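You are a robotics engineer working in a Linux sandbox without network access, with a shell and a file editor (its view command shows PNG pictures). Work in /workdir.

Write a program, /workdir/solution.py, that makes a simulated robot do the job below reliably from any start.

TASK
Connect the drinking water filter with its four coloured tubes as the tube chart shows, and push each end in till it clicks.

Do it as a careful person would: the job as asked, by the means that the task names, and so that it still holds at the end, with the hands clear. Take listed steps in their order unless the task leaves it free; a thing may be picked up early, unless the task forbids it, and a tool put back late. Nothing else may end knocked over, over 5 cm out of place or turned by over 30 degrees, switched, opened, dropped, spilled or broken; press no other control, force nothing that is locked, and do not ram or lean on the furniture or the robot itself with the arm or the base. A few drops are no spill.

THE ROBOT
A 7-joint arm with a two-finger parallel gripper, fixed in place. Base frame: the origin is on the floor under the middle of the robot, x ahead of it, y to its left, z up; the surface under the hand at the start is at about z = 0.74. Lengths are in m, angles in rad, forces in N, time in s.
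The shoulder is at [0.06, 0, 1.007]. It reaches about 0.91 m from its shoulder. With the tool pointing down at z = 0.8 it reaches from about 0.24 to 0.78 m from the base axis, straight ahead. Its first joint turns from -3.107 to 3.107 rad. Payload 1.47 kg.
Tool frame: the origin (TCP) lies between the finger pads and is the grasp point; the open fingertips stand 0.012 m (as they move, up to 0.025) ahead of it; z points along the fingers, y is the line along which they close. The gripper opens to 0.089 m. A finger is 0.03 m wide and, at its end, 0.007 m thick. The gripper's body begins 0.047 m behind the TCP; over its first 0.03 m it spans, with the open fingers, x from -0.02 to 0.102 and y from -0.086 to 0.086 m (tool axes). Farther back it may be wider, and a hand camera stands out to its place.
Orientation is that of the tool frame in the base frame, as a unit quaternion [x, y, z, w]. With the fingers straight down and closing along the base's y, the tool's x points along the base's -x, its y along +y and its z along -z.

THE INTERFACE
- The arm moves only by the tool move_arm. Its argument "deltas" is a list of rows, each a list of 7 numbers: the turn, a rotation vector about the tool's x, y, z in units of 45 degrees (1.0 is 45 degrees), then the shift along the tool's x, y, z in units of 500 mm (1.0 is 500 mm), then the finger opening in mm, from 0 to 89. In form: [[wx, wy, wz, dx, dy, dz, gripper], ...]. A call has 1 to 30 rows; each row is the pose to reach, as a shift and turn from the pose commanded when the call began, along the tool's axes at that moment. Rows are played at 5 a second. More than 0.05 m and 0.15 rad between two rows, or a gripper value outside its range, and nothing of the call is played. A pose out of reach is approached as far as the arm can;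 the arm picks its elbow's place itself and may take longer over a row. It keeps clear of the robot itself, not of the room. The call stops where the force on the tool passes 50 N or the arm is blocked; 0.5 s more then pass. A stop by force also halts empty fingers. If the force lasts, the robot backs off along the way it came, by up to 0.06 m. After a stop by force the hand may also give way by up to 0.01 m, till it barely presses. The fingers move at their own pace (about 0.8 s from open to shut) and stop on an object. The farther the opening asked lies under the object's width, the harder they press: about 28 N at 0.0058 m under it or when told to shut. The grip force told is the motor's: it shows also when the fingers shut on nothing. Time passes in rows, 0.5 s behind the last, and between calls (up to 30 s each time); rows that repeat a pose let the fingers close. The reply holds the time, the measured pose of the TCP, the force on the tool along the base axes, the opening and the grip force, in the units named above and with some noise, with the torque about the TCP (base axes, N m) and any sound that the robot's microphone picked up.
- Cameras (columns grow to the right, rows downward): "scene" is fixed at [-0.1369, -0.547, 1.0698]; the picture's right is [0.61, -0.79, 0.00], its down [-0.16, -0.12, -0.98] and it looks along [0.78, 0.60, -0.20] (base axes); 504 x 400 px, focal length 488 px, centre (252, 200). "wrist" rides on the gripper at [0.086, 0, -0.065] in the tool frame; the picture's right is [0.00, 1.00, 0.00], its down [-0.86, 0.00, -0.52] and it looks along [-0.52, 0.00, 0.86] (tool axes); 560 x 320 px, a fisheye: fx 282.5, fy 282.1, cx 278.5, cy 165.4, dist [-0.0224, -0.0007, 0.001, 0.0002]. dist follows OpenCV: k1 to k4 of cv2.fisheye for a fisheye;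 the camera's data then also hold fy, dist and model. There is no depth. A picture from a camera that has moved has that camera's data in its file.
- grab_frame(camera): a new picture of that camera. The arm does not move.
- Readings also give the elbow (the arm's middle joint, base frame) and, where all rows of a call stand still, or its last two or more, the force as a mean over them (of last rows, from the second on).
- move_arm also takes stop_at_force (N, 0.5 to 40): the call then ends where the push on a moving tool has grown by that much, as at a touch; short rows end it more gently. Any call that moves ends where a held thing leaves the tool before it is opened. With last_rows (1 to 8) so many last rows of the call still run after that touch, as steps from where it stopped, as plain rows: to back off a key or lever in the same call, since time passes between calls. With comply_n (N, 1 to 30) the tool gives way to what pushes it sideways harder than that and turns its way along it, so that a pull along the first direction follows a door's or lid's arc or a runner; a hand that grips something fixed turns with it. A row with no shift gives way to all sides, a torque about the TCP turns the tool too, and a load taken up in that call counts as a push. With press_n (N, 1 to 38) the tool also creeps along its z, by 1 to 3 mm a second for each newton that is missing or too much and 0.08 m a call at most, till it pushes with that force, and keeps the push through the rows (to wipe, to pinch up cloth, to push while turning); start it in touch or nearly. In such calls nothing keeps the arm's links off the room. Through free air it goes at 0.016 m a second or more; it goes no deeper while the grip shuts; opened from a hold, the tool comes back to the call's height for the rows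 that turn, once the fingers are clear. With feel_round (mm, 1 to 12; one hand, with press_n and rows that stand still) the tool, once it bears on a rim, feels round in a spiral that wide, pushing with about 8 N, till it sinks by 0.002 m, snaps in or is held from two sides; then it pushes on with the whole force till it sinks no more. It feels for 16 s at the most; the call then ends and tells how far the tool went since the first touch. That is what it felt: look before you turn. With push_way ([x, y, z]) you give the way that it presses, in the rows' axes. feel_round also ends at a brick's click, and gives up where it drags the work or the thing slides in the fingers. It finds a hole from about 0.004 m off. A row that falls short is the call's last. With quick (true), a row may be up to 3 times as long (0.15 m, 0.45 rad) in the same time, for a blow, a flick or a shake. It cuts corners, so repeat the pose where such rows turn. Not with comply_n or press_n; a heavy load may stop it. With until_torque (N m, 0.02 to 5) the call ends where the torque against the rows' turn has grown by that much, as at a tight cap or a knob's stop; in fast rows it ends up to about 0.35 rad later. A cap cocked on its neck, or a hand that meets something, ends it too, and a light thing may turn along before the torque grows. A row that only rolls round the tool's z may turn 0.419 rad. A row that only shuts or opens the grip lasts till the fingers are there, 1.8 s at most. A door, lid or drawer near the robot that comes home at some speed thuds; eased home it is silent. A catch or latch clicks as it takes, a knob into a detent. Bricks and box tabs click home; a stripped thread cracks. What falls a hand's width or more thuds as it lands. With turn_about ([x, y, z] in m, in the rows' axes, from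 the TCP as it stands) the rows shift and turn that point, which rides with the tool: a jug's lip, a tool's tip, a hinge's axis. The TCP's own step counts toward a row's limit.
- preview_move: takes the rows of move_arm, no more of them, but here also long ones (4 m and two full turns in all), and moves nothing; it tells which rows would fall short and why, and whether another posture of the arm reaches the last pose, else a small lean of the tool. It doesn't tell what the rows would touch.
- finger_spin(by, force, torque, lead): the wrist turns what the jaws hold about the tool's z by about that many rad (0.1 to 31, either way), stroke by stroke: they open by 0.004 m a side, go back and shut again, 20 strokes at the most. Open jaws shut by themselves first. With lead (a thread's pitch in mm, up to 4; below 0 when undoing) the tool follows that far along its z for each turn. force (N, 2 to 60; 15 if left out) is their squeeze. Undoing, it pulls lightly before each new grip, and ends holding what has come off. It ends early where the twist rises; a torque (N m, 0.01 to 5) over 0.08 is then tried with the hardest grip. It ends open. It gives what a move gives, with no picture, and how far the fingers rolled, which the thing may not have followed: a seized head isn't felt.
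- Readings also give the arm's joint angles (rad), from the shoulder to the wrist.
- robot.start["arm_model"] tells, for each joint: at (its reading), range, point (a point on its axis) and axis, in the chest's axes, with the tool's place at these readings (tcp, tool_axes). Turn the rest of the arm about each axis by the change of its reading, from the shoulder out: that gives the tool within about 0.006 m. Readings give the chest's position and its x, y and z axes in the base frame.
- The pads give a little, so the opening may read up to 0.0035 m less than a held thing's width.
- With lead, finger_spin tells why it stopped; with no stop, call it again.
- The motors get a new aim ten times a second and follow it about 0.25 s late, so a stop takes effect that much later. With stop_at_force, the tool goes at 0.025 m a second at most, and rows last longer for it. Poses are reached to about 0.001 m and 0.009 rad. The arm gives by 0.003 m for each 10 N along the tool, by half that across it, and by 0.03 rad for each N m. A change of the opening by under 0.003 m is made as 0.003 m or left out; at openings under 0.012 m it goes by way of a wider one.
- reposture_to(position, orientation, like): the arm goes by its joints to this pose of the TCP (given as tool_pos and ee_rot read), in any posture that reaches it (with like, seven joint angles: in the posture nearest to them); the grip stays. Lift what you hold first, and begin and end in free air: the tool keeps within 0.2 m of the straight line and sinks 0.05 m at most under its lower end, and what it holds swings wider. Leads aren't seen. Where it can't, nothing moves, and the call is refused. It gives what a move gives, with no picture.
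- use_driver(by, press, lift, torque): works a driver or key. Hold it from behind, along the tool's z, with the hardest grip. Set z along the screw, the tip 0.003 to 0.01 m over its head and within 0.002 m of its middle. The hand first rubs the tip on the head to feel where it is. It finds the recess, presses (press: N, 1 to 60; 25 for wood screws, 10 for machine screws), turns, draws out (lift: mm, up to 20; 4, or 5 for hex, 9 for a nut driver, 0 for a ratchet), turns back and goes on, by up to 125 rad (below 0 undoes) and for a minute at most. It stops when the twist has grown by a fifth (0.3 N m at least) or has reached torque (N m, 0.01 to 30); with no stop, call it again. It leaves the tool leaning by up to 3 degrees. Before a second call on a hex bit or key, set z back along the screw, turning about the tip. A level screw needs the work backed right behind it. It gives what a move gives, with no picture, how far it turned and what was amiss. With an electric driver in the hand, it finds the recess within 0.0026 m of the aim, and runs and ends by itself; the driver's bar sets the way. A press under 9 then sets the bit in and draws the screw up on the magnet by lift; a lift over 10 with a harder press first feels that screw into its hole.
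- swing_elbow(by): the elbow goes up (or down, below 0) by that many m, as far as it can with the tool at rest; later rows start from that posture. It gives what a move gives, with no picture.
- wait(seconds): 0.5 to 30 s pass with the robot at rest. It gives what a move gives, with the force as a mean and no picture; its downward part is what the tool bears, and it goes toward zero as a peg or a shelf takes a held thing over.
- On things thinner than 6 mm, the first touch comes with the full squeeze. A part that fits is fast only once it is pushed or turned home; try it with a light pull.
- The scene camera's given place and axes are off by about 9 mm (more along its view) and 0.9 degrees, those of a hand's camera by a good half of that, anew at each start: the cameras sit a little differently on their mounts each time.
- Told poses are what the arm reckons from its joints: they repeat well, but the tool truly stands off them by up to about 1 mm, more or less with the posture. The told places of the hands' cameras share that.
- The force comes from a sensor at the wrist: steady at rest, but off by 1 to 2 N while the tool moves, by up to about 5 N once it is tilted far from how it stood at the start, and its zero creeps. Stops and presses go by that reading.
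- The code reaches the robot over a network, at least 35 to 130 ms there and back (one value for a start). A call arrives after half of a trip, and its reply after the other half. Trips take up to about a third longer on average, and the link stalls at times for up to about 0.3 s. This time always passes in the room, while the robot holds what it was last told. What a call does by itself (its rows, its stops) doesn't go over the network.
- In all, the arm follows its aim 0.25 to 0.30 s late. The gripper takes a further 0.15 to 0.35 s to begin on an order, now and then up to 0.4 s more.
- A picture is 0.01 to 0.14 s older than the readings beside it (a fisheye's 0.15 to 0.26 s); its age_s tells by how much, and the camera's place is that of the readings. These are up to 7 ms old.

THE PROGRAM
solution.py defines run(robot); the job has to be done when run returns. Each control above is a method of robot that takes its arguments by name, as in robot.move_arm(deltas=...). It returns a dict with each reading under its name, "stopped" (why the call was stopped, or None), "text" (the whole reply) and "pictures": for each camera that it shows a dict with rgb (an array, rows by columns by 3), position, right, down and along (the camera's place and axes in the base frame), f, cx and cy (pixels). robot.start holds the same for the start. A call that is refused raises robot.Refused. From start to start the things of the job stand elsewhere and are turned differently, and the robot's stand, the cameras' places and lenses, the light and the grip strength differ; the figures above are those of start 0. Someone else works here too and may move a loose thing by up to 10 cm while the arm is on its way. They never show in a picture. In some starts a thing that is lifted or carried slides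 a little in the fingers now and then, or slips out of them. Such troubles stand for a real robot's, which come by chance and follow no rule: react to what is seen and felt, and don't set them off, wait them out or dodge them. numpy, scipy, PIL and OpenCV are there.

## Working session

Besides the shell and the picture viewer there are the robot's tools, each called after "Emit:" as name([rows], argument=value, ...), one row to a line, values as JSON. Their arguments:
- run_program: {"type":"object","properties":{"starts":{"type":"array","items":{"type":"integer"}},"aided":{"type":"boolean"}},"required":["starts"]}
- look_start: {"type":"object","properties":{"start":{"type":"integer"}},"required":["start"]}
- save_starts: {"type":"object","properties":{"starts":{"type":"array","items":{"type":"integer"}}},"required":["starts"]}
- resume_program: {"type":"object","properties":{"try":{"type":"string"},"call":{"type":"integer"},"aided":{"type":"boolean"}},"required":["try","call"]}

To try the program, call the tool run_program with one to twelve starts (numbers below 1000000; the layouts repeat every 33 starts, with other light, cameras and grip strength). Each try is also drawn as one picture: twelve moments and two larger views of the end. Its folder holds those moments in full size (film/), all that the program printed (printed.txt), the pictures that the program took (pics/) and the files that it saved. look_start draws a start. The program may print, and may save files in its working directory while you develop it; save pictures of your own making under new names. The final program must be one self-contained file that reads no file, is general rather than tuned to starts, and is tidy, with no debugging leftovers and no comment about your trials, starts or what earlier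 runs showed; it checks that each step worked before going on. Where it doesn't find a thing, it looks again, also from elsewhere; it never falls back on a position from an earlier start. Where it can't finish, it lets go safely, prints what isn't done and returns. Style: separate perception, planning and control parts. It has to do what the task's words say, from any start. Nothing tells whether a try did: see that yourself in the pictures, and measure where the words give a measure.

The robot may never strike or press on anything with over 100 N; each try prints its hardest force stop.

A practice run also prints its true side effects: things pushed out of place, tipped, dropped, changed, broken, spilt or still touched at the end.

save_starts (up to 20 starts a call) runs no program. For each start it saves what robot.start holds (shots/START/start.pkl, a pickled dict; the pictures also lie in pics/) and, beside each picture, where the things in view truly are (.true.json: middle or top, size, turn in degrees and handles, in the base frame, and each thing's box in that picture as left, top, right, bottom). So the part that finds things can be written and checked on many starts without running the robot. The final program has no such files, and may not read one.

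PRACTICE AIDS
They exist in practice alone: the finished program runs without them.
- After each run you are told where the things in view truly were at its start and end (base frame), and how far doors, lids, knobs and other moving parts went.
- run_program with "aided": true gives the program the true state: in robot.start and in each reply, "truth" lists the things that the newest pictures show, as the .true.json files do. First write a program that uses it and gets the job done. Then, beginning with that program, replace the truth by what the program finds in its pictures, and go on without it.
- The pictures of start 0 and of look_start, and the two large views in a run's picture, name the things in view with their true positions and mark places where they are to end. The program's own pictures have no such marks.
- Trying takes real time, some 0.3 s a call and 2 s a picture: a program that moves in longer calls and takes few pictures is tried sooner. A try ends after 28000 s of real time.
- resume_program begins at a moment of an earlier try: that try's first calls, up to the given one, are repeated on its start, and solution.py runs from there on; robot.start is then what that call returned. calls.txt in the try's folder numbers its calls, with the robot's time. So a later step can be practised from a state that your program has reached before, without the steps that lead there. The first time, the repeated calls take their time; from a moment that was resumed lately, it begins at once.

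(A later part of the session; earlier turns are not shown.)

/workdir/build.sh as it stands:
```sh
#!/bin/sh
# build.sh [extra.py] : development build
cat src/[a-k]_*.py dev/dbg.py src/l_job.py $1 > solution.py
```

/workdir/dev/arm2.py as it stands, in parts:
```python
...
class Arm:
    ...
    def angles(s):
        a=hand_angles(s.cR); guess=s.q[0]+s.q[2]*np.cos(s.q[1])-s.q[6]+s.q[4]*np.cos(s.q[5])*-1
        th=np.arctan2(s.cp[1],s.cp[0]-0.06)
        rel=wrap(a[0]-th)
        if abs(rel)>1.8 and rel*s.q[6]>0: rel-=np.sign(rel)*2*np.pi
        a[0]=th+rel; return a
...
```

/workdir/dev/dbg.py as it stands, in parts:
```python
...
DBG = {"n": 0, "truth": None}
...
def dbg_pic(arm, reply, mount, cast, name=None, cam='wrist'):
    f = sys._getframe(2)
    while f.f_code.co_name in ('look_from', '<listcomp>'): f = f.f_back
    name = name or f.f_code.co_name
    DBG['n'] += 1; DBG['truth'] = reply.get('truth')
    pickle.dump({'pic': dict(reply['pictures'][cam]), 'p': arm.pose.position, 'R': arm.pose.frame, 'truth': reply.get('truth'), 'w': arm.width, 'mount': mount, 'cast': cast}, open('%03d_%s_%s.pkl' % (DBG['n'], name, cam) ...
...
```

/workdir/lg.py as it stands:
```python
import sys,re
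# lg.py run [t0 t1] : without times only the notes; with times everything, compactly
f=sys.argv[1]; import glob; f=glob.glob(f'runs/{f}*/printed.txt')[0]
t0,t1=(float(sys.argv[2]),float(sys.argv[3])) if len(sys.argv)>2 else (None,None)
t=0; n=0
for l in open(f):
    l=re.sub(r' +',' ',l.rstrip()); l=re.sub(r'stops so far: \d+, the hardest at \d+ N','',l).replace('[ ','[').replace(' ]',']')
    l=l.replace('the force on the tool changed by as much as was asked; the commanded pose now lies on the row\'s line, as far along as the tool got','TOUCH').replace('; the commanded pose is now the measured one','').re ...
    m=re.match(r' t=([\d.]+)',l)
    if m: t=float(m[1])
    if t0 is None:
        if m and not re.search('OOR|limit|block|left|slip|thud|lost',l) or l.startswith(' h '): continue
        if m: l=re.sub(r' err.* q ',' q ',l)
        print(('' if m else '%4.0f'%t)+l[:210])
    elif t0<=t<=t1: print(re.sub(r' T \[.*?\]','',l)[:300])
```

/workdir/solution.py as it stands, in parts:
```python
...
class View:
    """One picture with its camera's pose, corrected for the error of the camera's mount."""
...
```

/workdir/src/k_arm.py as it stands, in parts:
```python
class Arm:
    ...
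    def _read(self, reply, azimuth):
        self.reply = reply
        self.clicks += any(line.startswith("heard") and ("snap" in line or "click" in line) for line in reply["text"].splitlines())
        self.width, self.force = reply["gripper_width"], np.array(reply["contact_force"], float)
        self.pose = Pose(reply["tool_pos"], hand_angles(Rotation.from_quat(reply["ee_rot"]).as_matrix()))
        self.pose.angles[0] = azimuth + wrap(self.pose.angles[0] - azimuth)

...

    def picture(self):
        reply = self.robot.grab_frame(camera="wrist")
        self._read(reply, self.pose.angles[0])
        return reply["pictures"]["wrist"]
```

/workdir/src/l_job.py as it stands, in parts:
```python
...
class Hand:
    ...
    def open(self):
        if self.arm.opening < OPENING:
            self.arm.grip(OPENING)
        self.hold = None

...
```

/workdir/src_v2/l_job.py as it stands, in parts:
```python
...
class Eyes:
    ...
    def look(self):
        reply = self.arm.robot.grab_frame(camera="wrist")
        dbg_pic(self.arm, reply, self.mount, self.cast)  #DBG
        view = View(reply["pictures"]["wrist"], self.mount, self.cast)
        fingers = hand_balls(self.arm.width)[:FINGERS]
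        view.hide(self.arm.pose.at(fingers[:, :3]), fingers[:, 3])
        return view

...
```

Emit:
run_program(starts=[12,10,1], aided=true)

```text
start 12: the program crashed; ended at 3 s after 2 calls; force stops 0; side effects: none; picture: runs/014_start12/film.png
truly, at the start (base frame, m): red tube middle [0.641, -0.484, 0.744]; red tube end middle [0.56, -0.425, 0.747], turned -113.0 degrees; red tube end middle [0.542, -0.465, 0.747], turned -113.0 degrees; yellow tube middle [0.558, 0.094, 0.779]; yellow tube end middle [0.443, 0.134, 0.747], turned -96.0 degrees; yellow tube end middle [0.438, 0.091, 0.747], turned -96.0 degrees; green tube middle [0.531, -0.267, 0.744]; green tube end middle [0.414, -0.206, 0.747], turned -85.0 degrees; green tube end middle [0.418, -0.25, 0.747], turned -85.0 degrees; blue tube middle [0.624, 0.26, 0.744]; blue tube end middle [0.525, 0.243, 0.747], turned -67.0 degrees; blue tube end middle [0.542, 0.202, 0.747], turned -67.0 degrees; drinking water filter middle [0.674, -0.049, 0.778], turned -90.0 degrees
truly, at the end (base frame, m): red tube middle [0.641, -0.484, 0.744]; red tube end middle [0.56, -0.425, 0.747], turned -113.0 degrees; red tube end middle [0.542, -0.465, 0.747], turned -113.0 degrees; yellow tube middle [0.558, 0.094, 0.779]; yellow tube end middle [0.443, 0.134, 0.747], turned -96.0 degrees; yellow tube end middle [0.438, 0.091, 0.747], turned -96.0 degrees; green tube middle [0.531, -0.267, 0.744]; green tube end middle [0.414, -0.206, 0.747], turned -85.0 degrees; green tube end middle [0.418, -0.25, 0.747], turned -85.0 degrees; blue tube middle [0.624, 0.26, 0.744]; blue tube end middle [0.525, 0.243, 0.747], turned -67.0 degrees; blue tube end middle [0.542, 0.202, 0.747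], turned -67.0 degrees; drinking water filter middle [0.674, -0.049, 0.778], turned -90.0 degrees; tube chart middle [0.904, -0.071, 0.873], turned -90.0 degrees
   t=2.4 [0.5913 0.0376 1.0682] [140   8   0] err [0.3 0.2 0. ] F [0.3, 0.2, -0.1] T [-0.01, 0.05, -0.01] w 0.0303 q [ 2.3 -0.6 -1.9  1.3 -0.4  1.7 -2.1] el 1.25
Traceback (most recent call last):
  File "solution.py", line 1580, in run
    job.run()
    ~~~~~~~^^
  File "solution.py", line 1343, in run
    filter_, views = self.eyes.survey()
                     ~~~~~~~~~~~~~~~~^^
  File "solution.py", line 1209, in survey
    for overview in self.overviews():
                    ~~~~~~~~~~~~~~^^
  File "solution.py", line 1205, in overviews
    yield self.look_from(viewpoint([x, y, TABLE_Z + PORT_HEIGHT], 0.34, azimuth, 0.26).in_reach(), room)
          ~~~~~~~~~~~~~~^^^^^^^^^^^^^^^^^^^^^^^^^^^^^^^^^^^^^^^^^^^^^^^^^^^^^^^^^^^^^^^^^^^^^^^^^^^^^^^^
  File "solution.py", line 1199, in look_from
    return self.look()
           ~~~~~~~~~^^
  File "solution.py", line 1188, in look
    view = View(self.arm.picture(), self.mount, self.cast)
                ~~~~~~~~~~~~~~~~^^
  File "solution.py", line 1148, in picture
    self._read(reply, self.pose.angles[0])
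    ~~~~~~~~~~^^^^^^^^^^^^^^^^^^^^^^^^^^^^
  File "solution.py", line 1085, in _read
    self.width, self.force = reply["gripper_width"], np.array(reply["contact_force"], float)
                             ~~~~~^^^^^^^^^^^^^^^^^
KeyError: 'gripper_width'

start 10: the program crashed; ended at 3 s after 2 calls; force stops 0; side effects: none; picture: runs/014_start10/film.png
truly, at the start (base frame, m): red tube middle [0.741, -0.277, 0.747]; red tube end middle [0.66, -0.331, 0.748], turned -44.0 degrees; red tube end middle [0.671, -0.347, 0.748], turned -56.0 degrees; yellow tube middle [0.614, 0.421, 0.744]; yellow tube end middle [0.485, 0.405, 0.747], turned -73.0 degrees; yellow tube end middle [0.498, 0.363, 0.747], turned -73.0 degrees; green tube middle [0.667, -0.24, 0.744]; green tube end middle [0.554, -0.175, 0.747], turned -111.0 degrees; green tube end middle [0.541, -0.217, 0.747], turned -110.0 degrees; blue tube middle [0.613, 0.536, 0.744]; blue tube end middle [0.513, 0.533, 0.747], turned -76.0 degrees; blue tube end middle [0.524, 0.491, 0.747], turned -76.0 degrees; drinking water filter middle [0.629, 0.112, 0.778], turned -90.0 degrees
truly, at the end (base frame, m): red tube middle [0.741, -0.277, 0.747]; red tube end middle [0.66, -0.331, 0.748], turned -44.0 degrees; red tube end middle [0.671, -0.347, 0.748], turned -56.0 degrees; yellow tube middle [0.614, 0.421, 0.744]; yellow tube end middle [0.485, 0.405, 0.747], turned -73.0 degrees; yellow tube end middle [0.498, 0.363, 0.747], turned -73.0 degrees; green tube middle [0.667, -0.24, 0.744]; green tube end middle [0.554, -0.175, 0.747], turned -111.0 degrees; green tube end middle [0.541, -0.217, 0.747], turned -110.0 degrees; blue tube middle [0.613, 0.536, 0.744]; blue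 tube end middle [0.513, 0.533, 0.747], turned -76.0 degrees; blue tube end middle [0.524, 0.491, 0.747], turned -76.0 degrees; drinking water filter middle [0.629, 0.112, 0.778], turned -90.0 degrees; tube chart middle [0.891, 0.021, 0.873], turned -94.0 degrees
   t=2.4 [0.5911 0.0368 1.0683] [140   8   0] err [ 0.1 -0.6  0.1] F [-0.1, 0.2, -0.1] T [-0.04, 0.0, 0.0] w 0.0312 q [ 0.2  0.3 -0.3  1.4  0.2  1.6 -2.5] el 1.27
Traceback (most recent call last):
  File "solution.py", line 1580, in run
    job.run()
    ~~~~~~~^^
  File "solution.py", line 1343, in run
    filter_, views = self.eyes.survey()
                     ~~~~~~~~~~~~~~~~^^
  File "solution.py", line 1209, in survey
    for overview in self.overviews():
                    ~~~~~~~~~~~~~~^^
  File "solution.py", line 1205, in overviews
    yield self.look_from(viewpoint([x, y, TABLE_Z + PORT_HEIGHT], 0.34, azimuth, 0.26).in_reach(), room)
          ~~~~~~~~~~~~~~^^^^^^^^^^^^^^^^^^^^^^^^^^^^^^^^^^^^^^^^^^^^^^^^^^^^^^^^^^^^^^^^^^^^^^^^^^^^^^^^
  File "solution.py", line 1199, in look_from
    return self.look()
           ~~~~~~~~~^^
  File "solution.py", line 1188, in look
    view = View(self.arm.picture(), self.mount, self.cast)
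                ~~~~~~~~~~~~~~~~^^
  File "solution.py", line 1148, in picture
    self._read(reply, self.pose.angles[0])
    ~~~~~~~~~~^^^^^^^^^^^^^^^^^^^^^^^^^^^^
  File "solution.py", line 1085, in _read
    self.width, self.force = reply["gripper_width"], np.array(reply["contact_force"], float)
                             ~~~~~^^^^^^^^^^^^^^^^^
KeyError: 'gripper_width'

start 1: the program crashed; ended at 3 s after 2 calls; force stops 0; side effects: none; picture: runs/014_start1/film.png
truly, at the start (base frame, m): red tube middle [0.657, -0.448, 0.744]; red tube end middle [0.566, -0.406, 0.747], turned -102.0 degrees; red tube end middle [0.557, -0.449, 0.747], turned -102.0 degrees; yellow tube middle [0.503, 0.228, 0.744]; yellow tube end middle [0.391, 0.249, 0.747], turned -113.0 degrees; yellow tube end middle [0.373, 0.208, 0.747], turned -113.0 degrees; green tube middle [0.556, -0.271, 0.744]; green tube end middle [0.428, -0.25, 0.747], turned -90.0 degrees; green tube end middle [0.428, -0.293, 0.747], turned -90.0 degrees; blue tube middle [0.706, 0.343, 0.744]; blue tube end middle [0.626, 0.403, 0.747], turned -114.0 degrees; blue tube end middle [0.608, 0.363, 0.747], turned -114.0 degrees; drinking water filter middle [0.593, -0.001, 0.778], turned -87.0 degrees
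truly, at the end (base frame, m): red tube middle [0.657, -0.448, 0.744]; red tube end middle [0.566, -0.406, 0.747], turned -102.0 degrees; red tube end middle [0.557, -0.449, 0.747], turned -102.0 degrees; yellow tube middle [0.503, 0.228, 0.744]; yellow tube end middle [0.391, 0.249, 0.747], turned -113.0 degrees; yellow tube end middle [0.373, 0.208, 0.747], turned -113.0 degrees; green tube middle [0.556, -0.271, 0.744]; green tube end middle [0.428, -0.25, 0.747], turned -90.0 degrees; green tube end middle [0.428, -0.293, 0.747], turned -90.0 degrees; blue tube middle [0.706, 0.343, 0.744]; blue tube end middle [0.626, 0.403, 0.747], turned -114.0 degrees; blue tube end middle [0.608, 0.363, 0.747], turned -114.0 degrees; drinking water filter middle [0.593, -0.001, 0.778], turned -87.0 degrees; tube chart middle [0.849, -0.013, 0.873], turned -86.0 degrees
   t=2.4 [0.5911 0.0223 1.0681] [-140    8    0] err [ 0.1 -0.3 -0.1] F [0.0, -0.2, 0.0] T [0.02, 0.01, 0.03] w 0.0312 q [-0.3  0.3  0.5  1.3 -0.2  1.6  2.6] el 1.27
Traceback (most recent call last):
  File "solution.py", line 1580, in run
    job.run()
    ~~~~~~~^^
  File "solution.py", line 1343, in run
    filter_, views = self.eyes.survey()
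                     ~~~~~~~~~~~~~~~~^^
  File "solution.py", line 1209, in survey
    for overview in self.overviews():
                    ~~~~~~~~~~~~~~^^
  File "solution.py", line 1205, in overviews
    yield self.look_from(viewpoint([x, y, TABLE_Z + PORT_HEIGHT], 0.34, azimuth, 0.26).in_reach(), room)
          ~~~~~~~~~~~~~~^^^^^^^^^^^^^^^^^^^^^^^^^^^^^^^^^^^^^^^^^^^^^^^^^^^^^^^^^^^^^^^^^^^^^^^^^^^^^^^^
  File "solution.py", line 1199, in look_from
    return self.look()
           ~~~~~~~~~^^
  File "solution.py", line 1188, in look
    view = View(self.arm.picture(), self.mount, self.cast)
                ~~~~~~~~~~~~~~~~^^
  File "solution.py", line 1148, in picture
    self._read(reply, self.pose.angles[0])
    ~~~~~~~~~~^^^^^^^^^^^^^^^^^^^^^^^^^^^^
  File "solution.py", line 1085, in _read
    self.width, self.force = reply["gripper_width"], np.array(reply["contact_force"], float)
                             ~~~~~^^^^^^^^^^^^^^^^^
KeyError: 'gripper_width'
```

```bash
cd /workdir && python3 - <<'E'
def sub(f,a,b):
    s=open(f).read(); assert s.count(a)==1,(f,a,s.count(a)); open(f,'w').write(s.replace(a,b))
sub('src/k_arm.py','''
    def picture(self):
        reply = self.robot.grab_frame(camera="wrist")
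        self._read(reply, self.pose.angles[0])
        return reply["pictures"]["wrist"]
''','')
sub('src/l_job.py','''        view = View(self.arm.picture(), self.mount, self.cast)
        dbg_pic(self.arm, self.arm.reply, self.mount, self.cast)  #DBG
''','''        reply = self.arm.robot.grab_frame(camera="wrist")
        dbg_pic(self.arm, reply, self.mount, self.cast)  #DBG
        view = View(reply["pictures"]["wrist"], self.mount, self.cast)
''')
sub('dev/dbg.py',"DBG['n'] += 1;","print('   pic', DBG['n'] + 1, name, *[l for l in reply['text'].split('\\n') if 'heard' in l]); DBG['n'] += 1;")
E
sh build.sh; python3 -m pyflakes solution.py 2>&1 | head
```

```text
python3.13: No module named pyflakes
```

Emit:
run_program(starts=[12,10,1], aided=true)

```text
start 12: the program ran to its end; ended at 1660 s after 728 calls; force stops 2, the hardest at 103 N; side effects: none; picture: runs/015_start12/film.png
truly, at the start (base frame, m): red tube middle [0.641, -0.484, 0.744]; red tube end middle [0.56, -0.425, 0.747], turned -113.0 degrees; red tube end middle [0.542, -0.465, 0.747], turned -113.0 degrees; yellow tube middle [0.558, 0.094, 0.779]; yellow tube end middle [0.443, 0.134, 0.747], turned -96.0 degrees; yellow tube end middle [0.438, 0.091, 0.747], turned -96.0 degrees; green tube middle [0.531, -0.267, 0.744]; green tube end middle [0.414, -0.206, 0.747], turned -85.0 degrees; green tube end middle [0.418, -0.25, 0.747], turned -85.0 degrees; blue tube middle [0.624, 0.26, 0.744]; blue tube end middle [0.525, 0.243, 0.747], turned -67.0 degrees; blue tube end middle [0.542, 0.202, 0.747], turned -67.0 degrees; drinking water filter middle [0.674, -0.049, 0.778], turned -90.0 degrees
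truly, at the end (base frame, m): red tube middle [0.562, 0.139, 0.906]; red tube end middle [0.63, 0.121, 0.822], turned -146.0 degrees; red tube end middle [0.492, 0.193, 0.822], turned -129.0 degrees; yellow tube middle [0.545, -0.006, 0.879]; yellow tube end middle [0.61, -0.128, 0.822], turned 39.0 degrees; yellow tube end middle [0.559, 0.127, 0.822], turned -113.0 degrees; green tube middle [0.458, 0.006, 0.87]; green tube end middle [0.487, 0.133, 0.822], turned -167.0 degrees; green tube end middle [0.538, -0.121, 0.828], turned 167.0 degrees; blue tube middle [0.614, -0.094, 0.83]; blue tube end middle [0.572, -0.163, 0.772], turned 27.0 degrees; blue tube end middle [0.632, -0.162, 0.765], turned 24.0 degrees; drinking water filter middle [0.548, 0.003, 0.778], turned -95.0 degrees
 true yaw 24.0 tilt 64
 move [None, None]
The blue tube: no part of it can be taken.
   t=1631.6 [ 0.5583 -0.2045  0.9417] [45 18  0] err [1.2 0.4 0.3] F [1.0, 0.0, -0.1] T [0.05, 0.15, 0.01] w 0.0309 q [-0.3  0.2 -0.2  1.9  0.4  1.  -1.5] el 1.28 stops so far: 3, the hardest at 103 N
   t=1635.9 [0.5917 0.0381 1.0683] [140   8   0] err [0.7 0.7 0.1] F [1.2, -0.2, -0.2] T [0.06, 0.22, 0.01] w 0.0309 q [-0.1  0.3  0.1  1.4  0.1  1.6 -2.4] el 1.27 stops so far: 3, the hardest at 103 N
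   pic 171 overviews
search 0.47 [ 0.549  0.002  0.816 -0.105]
 follow [(array([ 0.545,  0.005,  0.816, -0.053]), 1), (array([ 0.551,  0.001,  0.816, -0.105]), 1)]
   t=1640.6 [0.5297 0.2215 0.969 ] [112 -26   0] err [ 1.2  0.5 -0.3] F [1.1, 0.3, 0.0] T [-0.07, 0.18, 0.01] w 0.0309 q [ 0.3  0.2  0.3  1.8 -0.5  1.3 -1.1] el 1.28 stops so far: 3, the hardest at 103 N
   pic 172 inspect
  plug yellow 0.75 3.0
  plug green 0.78 1.0
  plug red 0.53 3.5
   t=1643.8 [0.586  0.2235 0.9695] [ 72 -26   0] err [1.3 0.5 0.2] F [1.3, -0.1, -0.2] T [-0.04, 0.23, -0.01] w 0.0309 q [ 0.4  0.7  0.2  1.1 -0.4  1.7 -0.7] el 1.20 stops so far: 3, the hardest at 103 N
   pic 173 inspect
  plug yellow 0.79 3.0
  plug green 0.69 1.0
  plug red 0.68 4.5
   t=1648.0 [0.4958 0.1962 0.9695] [142 -25   0] err [1.3 0.8 0.2] F [0.9, 0.0, -0.1] T [-0.03, 0.13, 0.01] w 0.0309 q [ 0.2 -0.1  0.4  2.2 -0.5  0.9 -1.6] el 1.30 stops so far: 3, the hardest at 103 N
   pic 174 inspect
  plug yellow 0.25 6.0
  plug green 0.74 1.5
  plug red 0.42 2.5
 inspect {'CARBON IN': array([0.003, 0.003]), 'POLISH IN': array([0.001 , 0.001 , 0.0015]), 'SEDIMENT IN': array([0.0035, 0.0045])}
   t=1654.9 [ 0.5045 -0.1007  1.0304] [-50 -14   0] err [1.5 0.7 0.4] F [1.1, -0.4, -0.2] T [0.09, 0.2, 0.01] w 0.0309 q [-0.2  0.1 -0.1  1.7  0.1  1.5  0.6] el 1.29 stops so far: 3, the hardest at 103 N
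   t=1658.3 [ 0.5076 -0.2072  0.9696] [-118  -25    0] err [1.5 0.2 0.3] F [0.9, -0.3, -0.1] T [0.11, 0.14, 0.01] w 0.0309 q [-0.4  0.1 -0.3  1.9  0.5  1.2  1.2] el 1.29 stops so far: 3, the hardest at 103 N
   pic 175 inspect
  plug yellow 0.62 -3.0
 inspect {'SEDIMENT OUT': array([-0.003])}
   t=1660.3 [ 0.4778 -0.1934  1.0905] [-118    0    0] err [0.7 0.5 0.5] F [1.2, -0.4, -0.1] T [0.07, 0.21, 0.0] w 0.0309 q [-0.2 -0.1 -0.2  1.8 -0.   1.4  1.6] el 1.30 stops so far: 3, the hardest at 103 N
Not done: yellow tube in CARBON IN, green tube in CARBON OUT, red tube in SUPPLY, red tube in SEDIMENT IN, blue tube in POLISH OUT, blue tube in TAP

start 10: the program ran to its end; ended at 1785 s after 783 calls; force stops 2, the hardest at 52 N; side effects: none; picture: runs/015_start10/film.png
truly, at the start (base frame, m): red tube middle [0.741, -0.277, 0.747]; red tube end middle [0.66, -0.331, 0.748], turned -44.0 degrees; red tube end middle [0.671, -0.347, 0.748], turned -56.0 degrees; yellow tube middle [0.614, 0.421, 0.744]; yellow tube end middle [0.485, 0.405, 0.747], turned -73.0 degrees; yellow tube end middle [0.498, 0.363, 0.747], turned -73.0 degrees; green tube middle [0.667, -0.24, 0.744]; green tube end middle [0.554, -0.175, 0.747], turned -111.0 degrees; green tube end middle [0.541, -0.217, 0.747], turned -110.0 degrees; blue tube middle [0.613, 0.536, 0.744]; blue tube end middle [0.513, 0.533, 0.747], turned -76.0 degrees; blue tube end middle [0.524, 0.491, 0.747], turned -76.0 degrees; drinking water filter middle [0.629, 0.112, 0.778], turned -90.0 degrees
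truly, at the end (base frame, m): red tube middle [0.752, 0.246, 0.896]; red tube end middle [0.751, 0.251, 0.788], turned -44.0 degrees; red tube end middle [0.795, 0.2, 0.827], turned -37.0 degrees; yellow tube middle [0.709, 0.065, 0.863]; yellow tube end middle [0.782, -0.05, 0.822], turned 27.0 degrees; yellow tube end middle [0.724, 0.203, 0.822], turned -119.0 degrees; green tube middle [0.719, 0.07, 0.904]; green tube end middle [0.652, 0.206, 0.822], turned -133.0 degrees; green tube end middle [0.711, -0.047, 0.822], turned -120.0 degrees; blue tube middle [0.707, -0.066, 0.889]; blue tube end middle [0.638, -0.043, 0.822], turned -22.0 degrees; blue tube end middle [0.779, -0.111, 0.822], turned 134.0 degrees; drinking water filter middle [0.717, 0.078, 0.778], turned -93.0 degrees
1.07 heard: snap stops so far: 3, the hardest at 52 N
   t=1758.2 [ 0.765  -0.1289  0.8382] [-127  -53    1] err [0.  0.1 0.1] F [-0.3, 0.6, 2.0] T [-0.08, -0.02, -0.03] w 0.0168 q [-1.   1.3  1.1  1.4 -0.1  0.7  1.7] el 1.07 stops so far: 3, the hardest at 52 N
   t=1760.0 [ 0.765  -0.129   0.8382] [-127  -53    1] err [0.  0.  0.1] F [-0.1, 0.6, 1.0] T [-0.16, 0.1, -0.04] w 0.0304 q [-1.   1.3  1.1  1.4 -0.1  0.7  1.7] el 1.07 stops so far: 3, the hardest at 52 N
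   t=1764.9 [ 0.7157 -0.1917  0.8984] [-127  -53    1] err [-0.   0.7  0.7] F [-0.8, 0.3, 1.0] T [-0.14, 0.05, -0.09] w 0.0304 q [-1.2  1.1  1.2  1.4 -0.1  0.8  1.7] el 1.11 stops so far: 3, the hardest at 52 N
   pic 173 confirm
  plug blue 0.89 0.0
 PLUGGED blue TAP 1 0.0
 END plug blue m0.00 [ 0.7785 -0.1105  0.8164] az+90 -90 tilt 0.0 err [-0.5  0.5 -0.2] true yaw 134.0 tilt 0
   t=1767.5 [ 0.5018 -0.1286  1.0896] [-127    0    0] err [ 0.4  0.9 -0.4] F [-0.4, 0.0, 1.1] T [-0.05, -0.03, 0.0] w 0.0304 q [-2.1  0.2  1.9  1.8 -0.2  1.5  2.1] el 1.30 stops so far: 3, the hardest at 52 N
   reposture
   t=1770.5 [ 0.5096 -0.0991  1.0903] [-118    0    0] err [ 0.4 -0.2  0.3] F [-0.3, 0.1, 1.4] T [-0.04, -0.01, 0.0] w 0.0304 q [-0.3 -0.1  0.1  1.8  0.   1.4  1.8] el 1.30 stops so far: 3, the hardest at 52 N
   t=1772.8 [ 0.6703 -0.1349  0.9698] [-118  -25    0] err [-0.2 -0.5 -0. ] F [-0.4, 0.3, 1.2] T [-0.13, 0.02, -0.03] w 0.0304 q [-0.4  0.5  0.1  1.4  0.4  1.2  1.5] el 1.24 stops so far: 3, the hardest at 52 N
   pic 174 inspect
  plug yellow 0.65 0.5
  plug blue 0.84 0.5
  plug blue 0.75 0.0
 inspect {'SEDIMENT OUT': array([0.0005]), 'POLISH OUT': array([0.0005]), 'TAP': array([0.])}
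   t=1779.8 [0.6334 0.1946 1.0302] [ 72 -14   0] err [ 0.6 -1.1  0.2] F [0.1, -0.4, 0.8] T [0.06, 0.01, -0.01] w 0.0304 q [ 0.2  0.7  0.4  0.8 -0.5  1.8 -0.8] el 1.19 stops so far: 3, the hardest at 52 N
   t=1782.4 [0.6612 0.2788 0.9697] [112 -26   0] err [-0.4 -0.3 -0.1] F [-0.3, 0.1, 1.3] T [0.03, 0.01, 0.01] w 0.0304 q [ 0.4  0.9  0.4  0.9 -0.7  1.6 -1.2] el 1.16 stops so far: 3, the hardest at 52 N
   pic 175 inspect
  plug yellow 0.77 1.0
  plug green 0.77 1.5
 inspect {'CARBON IN': array([0.001]), 'POLISH IN': array([0.0015])}
   t=1785.0 [0.4773 0.1936 1.0896] [112   0   0] err [ 0.   0.  -0.4] F [-0.3, 0.0, 1.3] T [-0.04, -0.01, 0.0] w 0.0304 q [-0.2 -0.1  0.6  1.8  0.   1.4 -1.6] el 1.30 stops so far: 3, the hardest at 52 N
Not done: green tube in CARBON OUT, red tube in SUPPLY, red tube in SEDIMENT IN

start 1: the program ran to its end; ended at 1275 s after 569 calls; force stops 1, the hardest at 85 N; side effects: none; picture: runs/015_start1/film.png
truly, at the start (base frame, m): red tube middle [0.657, -0.448, 0.744]; red tube end middle [0.566, -0.406, 0.747], turned -102.0 degrees; red tube end middle [0.557, -0.449, 0.747], turned -102.0 degrees; yellow tube middle [0.503, 0.228, 0.744]; yellow tube end middle [0.391, 0.249, 0.747], turned -113.0 degrees; yellow tube end middle [0.373, 0.208, 0.747], turned -113.0 degrees; green tube middle [0.556, -0.271, 0.744]; green tube end middle [0.428, -0.25, 0.747], turned -90.0 degrees; green tube end middle [0.428, -0.293, 0.747], turned -90.0 degrees; blue tube middle [0.706, 0.343, 0.744]; blue tube end middle [0.626, 0.403, 0.747], turned -114.0 degrees; blue tube end middle [0.608, 0.363, 0.747], turned -114.0 degrees; drinking water filter middle [0.593, -0.001, 0.778], turned -87.0 degrees
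truly, at the end (base frame, m): red tube middle [0.589, 0.158, 0.916]; red tube end middle [0.512, 0.179, 0.827], turned -43.0 degrees; red tube end middle [0.658, 0.128, 0.822], turned -17.0 degrees; yellow tube middle [0.511, 0.182, 0.825]; yellow tube end middle [0.624, 0.226, 0.753], turned -25.0 degrees; yellow tube end middle [0.586, 0.124, 0.827], turned -56.0 degrees; green tube middle [0.562, -0.004, 0.927]; green tube end middle [0.515, 0.119, 0.822], turned -171.0 degrees; green tube end middle [0.601, -0.126, 0.822], turned -158.0 degrees; blue tube middle [0.602, -0.159, 0.913]; blue tube end middle [0.676, -0.182, 0.822], turned 170.0 degrees; blue tube end middle [0.529, -0.13, 0.822], turned 171.0 degrees; drinking water filter middle [0.594, -0.001, 0.778], turned -87.0 degrees
16, -0.05] w 0.0304 q [ 0.4  0.6  0.6  1.2 -0.7  1.9 -0.7] el 1.22 stops so far: 1, the hardest at 85 N
   t=1250.2 [0.5897 0.037  1.0683] [140   8   0] err [-1.3 -0.4  0.1] F [-0.4, 0.3, -0.9] T [-0.03, -0.05, 0.04] w 0.0304 q [-0.5  0.3  0.6  1.4 -0.1  1.6 -2.3] el 1.27 stops so far: 1, the hardest at 85 N
   pic 106 overviews
search 0.46 [ 0.594 -0.004  0.816  0.052]
 follow [(array([ 0.593, -0.001,  0.816,  0.056]), 0), (array([ 0.594, -0.004,  0.816,  0.052]), 0)]
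 STATE 27 call None
   t=1254.9 [0.5455 0.2103 0.97  ] [118 -26   0] err [-1.1 -0.4  0.1] F [1.0, -0.2, 1.3] T [0.1, 0.19, -0.01] w 0.0304 q [-0.1  0.3  0.7  1.8 -0.7  1.3 -1.2] el 1.28 stops so far: 1, the hardest at 85 N
   pic 107 inspect
  plug yellow 0.69 6.5
  plug green 0.53 2.0
  plug red 0.57 6.5
  plug red 0.81 1.0
   t=1258.2 [0.6011 0.2186 0.9704] [ 78 -25   0] err [-1.1 -0.2  0.5] F [0.6, -0.3, 0.7] T [0.1, 0.11, 0.01] w 0.0304 q [ 0.2  0.7  0.5  1.1 -0.6  1.8 -0.7] el 1.20 stops so far: 1, the hardest at 85 N
   pic 108 inspect
  plug yellow 0.66 7.0
  plug green 0.67 0.5
  plug red 0.62 5.5
  plug red 0.73 0.5
   t=1262.8 [0.5147 0.1822 0.9699] [148 -25   0] err [-0.8  0.6  0. ] F [0.7, -0.2, 0.9] T [0.04, 0.14, 0.0] w 0.0304 q [-0.3 -0.1  0.8  2.2 -0.4  0.8 -1.8] el 1.30 stops so far: 1, the hardest at 85 N
   pic 109 inspect
  plug yellow 0.61 6.5
  plug green 0.81 2.0
  plug red 0.74 9.0
  plug red 0.56 1.0
 inspect {'CARBON IN': array([0.0065, 0.007 , 0.0065]), 'POLISH IN': array([0.002 , 0.0005, 0.002 ]), 'SUPPLY': array([0.0065, 0.0055, 0.009 ]), 'SEDIMENT IN': array([0.001 , 0.0005, 0.001 ])}
   t=1269.8 [ 0.556  -0.1132  1.0296] [-44 -14   0] err [-0.  -0.7 -0.4] F [-0.9, 0.2, -1.0] T [-0.02, -0.11, 0.04] w 0.0304 q [-0.6  0.3  0.4  1.5  0.   1.6  0.5] el 1.27 stops so far: 1, the hardest at 85 N
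   t=1273.3 [ 0.5707 -0.2176  0.9697] [-112  -25    0] err [ 0.2 -0.  -0.2] F [-0.7, 0.1, -1.3] T [0.04, -0.15, -0.03] w 0.0304 q [-0.7  0.3  0.2  1.6  0.4  1.3  1.3] el 1.27 stops so far: 1, the hardest at 85 N
   pic 110 inspect
  plug green 0.74 1.0
  plug blue 0.62 0.5
  plug blue 0.7 0.5
 inspect {'CARBON OUT': array([0.001]), 'POLISH OUT': array([0.0005]), 'TAP': array([0.0005])}
   t=1275.3 [ 0.4824 -0.181   1.0901] [-112    0    0] err [-0.8 -0.6  0.1] F [-0.2, -0.1, -0.2] T [0.01, -0.01, 0.05] w 0.0304 q [-0.6 -0.1  0.2  1.8  0.   1.4  1.5] el 1.30 stops so far: 1, the hardest at 85 N
Not done: yellow tube in SEDIMENT OUT, yellow tube in CARBON IN, red tube in SUPPLY
```

```bash
cd /workdir; ls -la --time-style=full-iso runs | tail -4; python3 - <<'E'
s=open('lg.py').read()
s=s.replace("or l.startswith(' h ')","or l.startswith((' h ',' pic',' plug ',' END plug',' STATE','search',' reposture'))").replace("'OOR|limit|block|left|slip|thud|lost'","'OOR|limit|block|left|slip|thud|lost|heard'")
s=s.replace("l=re.sub(r' +',' ',l.rstrip());","l=re.sub(r'np.float64|array','',re.sub(r' +',' ',l.rstrip()));")
open('lg.py','w').write(s)
E
python3 lg.py 015_start1/ 2>/dev/null | head -5; python3 lg.py 015_start1 | head -3; sed -i "s|glob.glob(f'runs/{f}\*/printed.txt')\[0\]|sorted(glob.glob(f'runs/{f}*/printed.txt'))[0]|" lg.py; python3 lg.py 015_start1 | cut -c1-150 | head -120
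```

```text
drwxr-xr-x  4 agent agent  4096 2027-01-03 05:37:48.759746506 +0000 014_start12
drwxr-xr-x  4 agent agent  4096 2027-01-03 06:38:21.127858814 +0000 015_start1
drwxr-xr-x  4 agent agent 12288 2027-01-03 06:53:19.815886601 +0000 015_start10
drwxr-xr-x  4 agent agent 12288 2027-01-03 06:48:07.395876941 +0000 015_start12
  20cal 26 0.27 0.53 [0.7 2.2 6. -6.9 -5. -0.4] [0.6746 -0.0484 0.8159 -0.0026]
  33 END found yellow m0.84 [0.4384 0.136 0.7457] az+90 -97 tilt 87.2 err [0.8 1.3 -1.] true yaw -96.0 tilt 90
  33 END found yellow m0.78 [0.4336 0.0921 0.7437] az+90 -97 tilt 85.6 err [0.9 0.4 -2.9] true yaw -96.0 tilt 90
  20cal 30 0.23 0.59 [-0.3 4.2 -6.5 -10.1 -4.5 -6.2] [0.5931 -0.0013 0.8165 0.0565]
  26 END found yellow m0.83 [0.3687 0.2105 0.7488] az+90 -113 tilt 92.0 err [0.7 0.4 1.6] true yaw -113.0 tilt 90
  26 END found yellow m0.82 [0.386 0.2504 0.7485] az+90 -113 tilt 91.2 err [0. -0.7 1.4] true yaw -113.0 tilt 90
  26 plan 4.4 2.0 lean 45 [157. 45. 0.] 1
  30 END take yellow m0.79 [0.3685 0.2099 0.7476] az+90 -113 tilt 90.0 err [0.5 -0.2 0.6] true yaw -113.0 tilt 90
  34 END held yellow m0.00 [0.3687 0.2103 0.7476] az+90 -113 tilt 90.0 err [0.7 0.2 0.6] true yaw -113.0 tilt 90
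  34 held [-0.3 5.8 -0.1] 0.001
  48 END held yellow m0.00 [0.4352 0.1822 1.05] az+90 -113 tilt 23.1 err [0.2 -0.6 1.] true yaw -113.0 tilt 24
  48 held [-0.4 7.1 0.1] 0.017
  48 areas [376. 0.]
  48 first CARBON IN 165 1
  51 END held yellow m0.00 [0.5859 0.1238 0.9364] az+90 -105 tilt 23.0 err [-0.1 0.3 0.4] true yaw -105.0 tilt 24
  51 held [-0.7 6.6 0.1] 0.003
  51 aim 3 [0.3 0.1 0. 1.2] [0.1 0.1 0.]
  84 PLUGGED yellow CARBON IN 0 0.0065
  84The yellow tube: it has not clicked home in CARBON IN.
  91 follow [(([0.593, -0.002, 0.816, 0.057]), 3), (([0.593, -0.002, 0.816, 0.057]), 3)]
 126 PLUGGED yellow CARBON IN 0 0.0065
 126The yellow tube: it has not clicked home in CARBON IN.
 133 follow [(([0.593, -0.001, 0.816, 0.057]), 6), (([0.593, -0.001, 0.816, 0.057]), 6)]
 160 PLUGGED yellow CARBON IN 0 0.006000000000000001
 160The yellow tube: it has not clicked home in CARBON IN.
 166 follow [(([0.593, -0.001, 0.816, 0.057]), 6), (([0.593, -0.001, 0.816, 0.057]), 6)]
 173 END found green m0.91 [0.4231 -0.2935 0.7466] az+90 -90 tilt 88.3 err [0.5 -0.5 -0.3] true yaw -90.0 tilt 90
 173 END found green m0.87 [0.4229 -0.2496 0.7471] az+90 -90 tilt 88.9 err [0.3 0.4 0.2] true yaw -90.0 tilt 90
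 173 plan 3.8 1.1 lean 39 [-180. 51. -0.] -1
 179 END take green m0.88 [0.423 -0.2497 0.7476] az+90 -90 tilt 90.0 err [0.4 0.2 0.6] true yaw -90.0 tilt 90
 183 END held green m0.00 [0.4229 -0.25 0.7474] az+90 -90 tilt 89.9 err [0.3 0. 0.4] true yaw -90.0 tilt 90
 183 held [-0. 0. 0.] 0.01
 197 END held green m0.00 [0.4963 -0.2505 1.0495] az+90 -89 tilt 17.3 err [-0.1 0.5 -0.3] true yaw -90.0 tilt 18
 197 held [-0. -0. -0.] 0.011
 197 areas [0. 163.]
 197 first POLISH IN 90 -1
 208 END held green m0.00 [0.5143 0.1189 0.9362] az+90 -179 tilt 17.3 err [0.3 0.2 0.4] true yaw 178.0 tilt 18
 208 held [-1.1 2.5 0.1] 0.002
 208 aim 2 [-0.2 0.1 0. 0.6] [-0.3 0. 0.]
 t=218.2 [0.5145 0.1402 0.8397] [90 -40 0] q [0.7 0.5 -0.1 1.9 -0.6 1.3 -0.7] el 1.25 heard: snap
 226 PLUGGED green POLISH IN 1 0.0
 236 END found green m0.83 [0.4654 0.0806 0.7559] az+90 65 tilt 19.7 err [-0.2 -0.7 1.] true yaw -178.0 tilt 19
 236 second CARBON OUT 1.6 0.7 lean 32 [-86. -24. 20.] round 74 to -82
 241 END take green m0.85 [0.4651 0.0804 0.7559] az+90 63 tilt 19.9 err [-0.5 -0.8 1.] true yaw -178.0 tilt 19
 246 END held green m0.00 [0.4643 0.0802 0.7557] az+90 62 tilt 20.1 err [-0.4 -1.9 0.7] true yaw -179.0 tilt 21
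 246 held [-0. -0. 0.] 0.008
 262 END held green m0.00 [0.5986 -0.1264 0.8872] az+90 7 tilt 10.2 err [0.5 -2.5 0.5] true yaw -168.0 tilt 10
 262 held [-0. -0. 0.] 0.011
 262 aim 4 [-0.3 -0. 0. -0.7] [-0.2 -0.1 0.]
 t=275.2 [0.6025 -0.1425 0.8443] [-82 -34 0] q [-0.1 0.8 -0.5 1.4 0.8 1.5 0.6] el 1.19 heard: snap
 283 PLUGGED green CARBON OUT 1 0.0
 298 END found red m0.91 [0.5611 -0.4054 0.7479] az+90 -102 tilt 88.4 err [0.4 -0.6 1.1] true yaw -102.0 tilt 90
 298 END found red m0.89 [0.5519 -0.4481 0.7483] az+90 -102 tilt 89.3 err [0.2 -0.3 1.4] true yaw -102.0 tilt 90
 298 move [((1.4), 105, ([-192., -15., 0.]), ([0.567, -0.407, 0.77])), None]
 302 END take red m0.88 [0.5606 -0.4051 0.7476] az+90 -102 tilt 90.1 err [-0.1 -0.2 0.6] true yaw -102.0 tilt 90
 307 END held red m0.00 [0.5605 -0.405 0.7474] az+90 -102 tilt 90.1 err [-0.2 -0.1 0.4] true yaw -102.0 tilt 90
 307 held [1.4 0.4 0.2] 0.004
 320 lay [0.36 -0.2 0.7476] [0.36 -0. 0.7476]
 342 END found red m0.93 [0.2731 -0.0202 0.748] az+90 -159 tilt 90.0 err [0. -0.3 1.] true yaw -158.0 tilt 90
 342 END found red m0.90 [0.3589 -0.0007 0.7473] az+90 -178 tilt 89.6 err [0.1 -0.1 0.3] true yaw -178.0 tilt 90
 342 plan 20.7 1.4 lean 32 [111. 58. 0.] 1
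 342 move [((0.9), 65, ([92., 25., 0.]), ([0.36 , -0.024, 0.771])), None]
 346 END take red m0.90 [0.3592 -0.0009 0.7476] az+90 -178 tilt 89.9 err [0.3 -0.3 0.6] true yaw -178.0 tilt 90
 350 END held red m0.00 [0.3592 -0.0009 0.7476] az+90 -178 tilt 89.9 err [0.4 -0.3 0.6] true yaw -178.0 tilt 90
 350 held [-0. -0. -0.] 0.004
 364 lay [0.36 -0.2 0.7476] [0.36 -0. 0.7476]
 378 END found red m0.93 [0.2895 -0.0118 0.7475] az+90 -166 tilt 89.3 err [-0.2 -0.1 0.6] true yaw -165.0 tilt 90
 378 END found red m0.90 [0.3589 0.0001 0.7475] az+90 -177 tilt 89.8 err [0.1 -0.3 0.5] true yaw -177.0 tilt 90
 378 plan 20.7 1.4 lean 32 [104. 58. 0.] 1
 384 END take red m0.89 [0.2891 -0.0122 0.7476] az+90 -165 tilt 90.0 err [-0.5 -0.4 0.6] true yaw -165.0 tilt 90
 389 END held red m0.00 [0.2893 -0.012 0.7476] az+90 -165 tilt 90.0 err [-0.3 -0.2 0.6] true yaw -165.0 tilt 90
 389 held [-0. 0. 0.] 0.001
 402 END held red m0.00 [0.3074 -0.0821 1.0496] az+90 -166 tilt 10.0 err [-0.3 -0. 1.] true yaw -166.0 tilt 10
 402 held [-0. 0. 0.] 0.005
 402 areas [682. 288.]
 402 first SEDIMENT IN -112 1
 412 END held red m0.00 [0.6582 0.1273 0.9362] az+90 -22 tilt 10.2 err [-0.4 0.2 0.5] true yaw -22.0 tilt 11
 412 held [-0. 0. 0.] 0.006
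 412 aim 2 [0.2 -0. 0. 0.8] [0.1 0. 0.]
 t=442.7 [0.6576 0.1205 0.8701] [-112 -32 1] q [-0.5 0.5 0.7 1.9 0.4 0.6 1.7] el 1.24 heard: snap  stopped in row 3: the force on the tool passed its 
 451 PLUGGED red SEDIMENT IN 1 0.0005
 474 END found red m0.78 [0.6298 0.1405 0.7972] az+90 69 tilt 12.9 err [-0.3 -0. 0.5] true yaw -18.0 tilt 12
 474 second SUPPLY 23.2 4.7 lean 45 [120. -56. -11.] round 5 to 120
 477 END take red m0.78 [0.6301 0.141 0.7971] az+90 73 tilt 13.3 err [-0.1 0.3 0.4] true yaw -18.0 tilt 12
 482 END held red m0.00 [0.6292 0.1412 0.7972] az+90 72 tilt 13.3 err [-1. 0.6 0.4] true yaw -18.0 tilt 12
 482 held [-0. -0. 0.] 0.022
 492 END held red m0.00 [0.5106 0.1791 0.8868] az+90 -150 tilt 23.6 err [-0.3 0.2 0.8] true yaw -24.0 tilt 25
 492 held [-0. 0. 0.] 0.018
 492 aim 1 [-0.2 0.5 0. -0.] [-0.2 0.5 0.]
 t=519.0 [0.5052 0.192 0.8693] [119 -46 -1] q [0.5 0.3 0.2 2.1 -0.9 1.2 -0.8] el 1.27  stopped in row 1: the held thing left the tool
 526 PLUGGED red SUPPLY 0 0.006000000000000001
 526The red tube: it has not clicked home in SUPPLY.
 533 follow [(([0.593, -0.001, 0.816, 0.056]), 0), (([0.594, -0.004, 0.816, 0.052]), 0)]
 560 PLUGGED red SUPPLY 0 0.008
 560The red tube: it has not clicked home in SUPPLY.
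 568 follow [(([0.593, -0.002, 0.816, 0.056]), 1), (([0.594, -0.004, 0.816, 0.052]), 0)]
 594 PLUGGED red SUPPLY 0 0.0055000000000000005
 594The red tube: it has not clicked home in SUPPLY.
 602 follow [(([0.593, -0.002, 0.816, 0.056]), 1), (([0.594, -0.002, 0.816, 0.052]), 1)]
 612 END found blue m0.90 [0.6218 0.4052 0.7466] az+90 -114 tilt 88.7 err [0.7 -0. -0.2] true yaw -114.0 tilt 90
 612 END found blue m0.87 [0.6037 0.3652 0.7468] az+90 -115 tilt 87.9 err [0.6 0. -0.] true yaw -114.0 tilt 90
 612 move [((1.3), 105, ([155., -15., 0.]), ([0.609, 0.363, 0.77])), None]
 619 END take blue m0.88 [0.6033 0.3652 0.7476] az+90 -115 tilt 90.0 err [0.2 -0.1 0.6] true yaw -114.0 tilt 90
 623 END held blue m0.00 [0.6026 0.3638 0.7478] az+90 -114 tilt 90.0 err [-0.5 -0.5 0.8] true yaw -113.0 tilt 90
 623 held [0.2 -0.2 0.2] 0.001
 637 lay [0.36 0.2 0.7476] [0.36 -0. 0.7476]
 658 END found blue m0.91 [0.3594 -0.0011 0.7472] az+90 -1 tilt 90.3 err [0.5 0.3 0.1] true yaw -1.0 tilt 90
 658 END found blue m0.90 [0.2746 0.0172 0.7478] az+90 -20 tilt 90.1 err [0.4 0.2 0.8] true yaw -21.0 tilt 90
 658 plan 2.1 1.0 lean 39 [-110. 51. -0.] -1
 662 END take blue m0.91 [0.275 0.0176 0.7476] az+90 -20 tilt 89.9 err [0.8 0.7 0.6] true yaw -21.0 tilt 90
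 667 END held blue m0.00 [0.2749 0.0175 0.7477] az+90 -20 tilt 89.9 err [-0.3 0.6 0.7] true yaw -21.0 tilt 90
 667 held [-0. 0. 0.] 0.009
 680 END held blue m0.00 [0.2992 0.0848 1.05] az+90 -20 tilt 17.2 err [-0.3 0.3 1.1] true yaw -20.0 tilt 18
 680 held [-0. 0. 0.] 0.01
 680 areas [261. 632.]
 680 first TAP 82 -1
 689 END held blue m0.00 [0.6758 -0.1823 0.9365] az+90 173 tilt 17.2 err [-0.4 0.1 0.6] true yaw 172.0 tilt 18
 689 held [-0.5 4.6 -0.1] 0.001
 689 aim 2 [0.1 0.2 0. 1.1] [0.1 0.4 0.]
 t=700.2 [0.679 -0.1612 0.8377] [82 -40 -1] q [0.5 0.9 -0.8 1.4 -0.1 1. -1.4] el 1.15 heard: snap 
 708 PLUGGED blue TAP 1 0.0005
 728 END found blue m0.81 [0.6435 -0.183 0.7969] az+90 70 tilt 11.5 err [-0.6 -1.7 1.2] true yaw 172.0 tilt 12
 728 second POLISH OUT 0.3 0.2 lean 32 [-143. -39. 11.] round -19 to -142Traceback (most recent call last):
  File "/workdir/lg.py", line 14, in <module>
    print(('' if m else '%4.0f'%t)+l[:210])
    ~~~~~^^^^^^^^^^^^^^^^^^^^^^^^^^^^^^^^^^
BrokenPipeError: [Errno 32] Broken pipe
```

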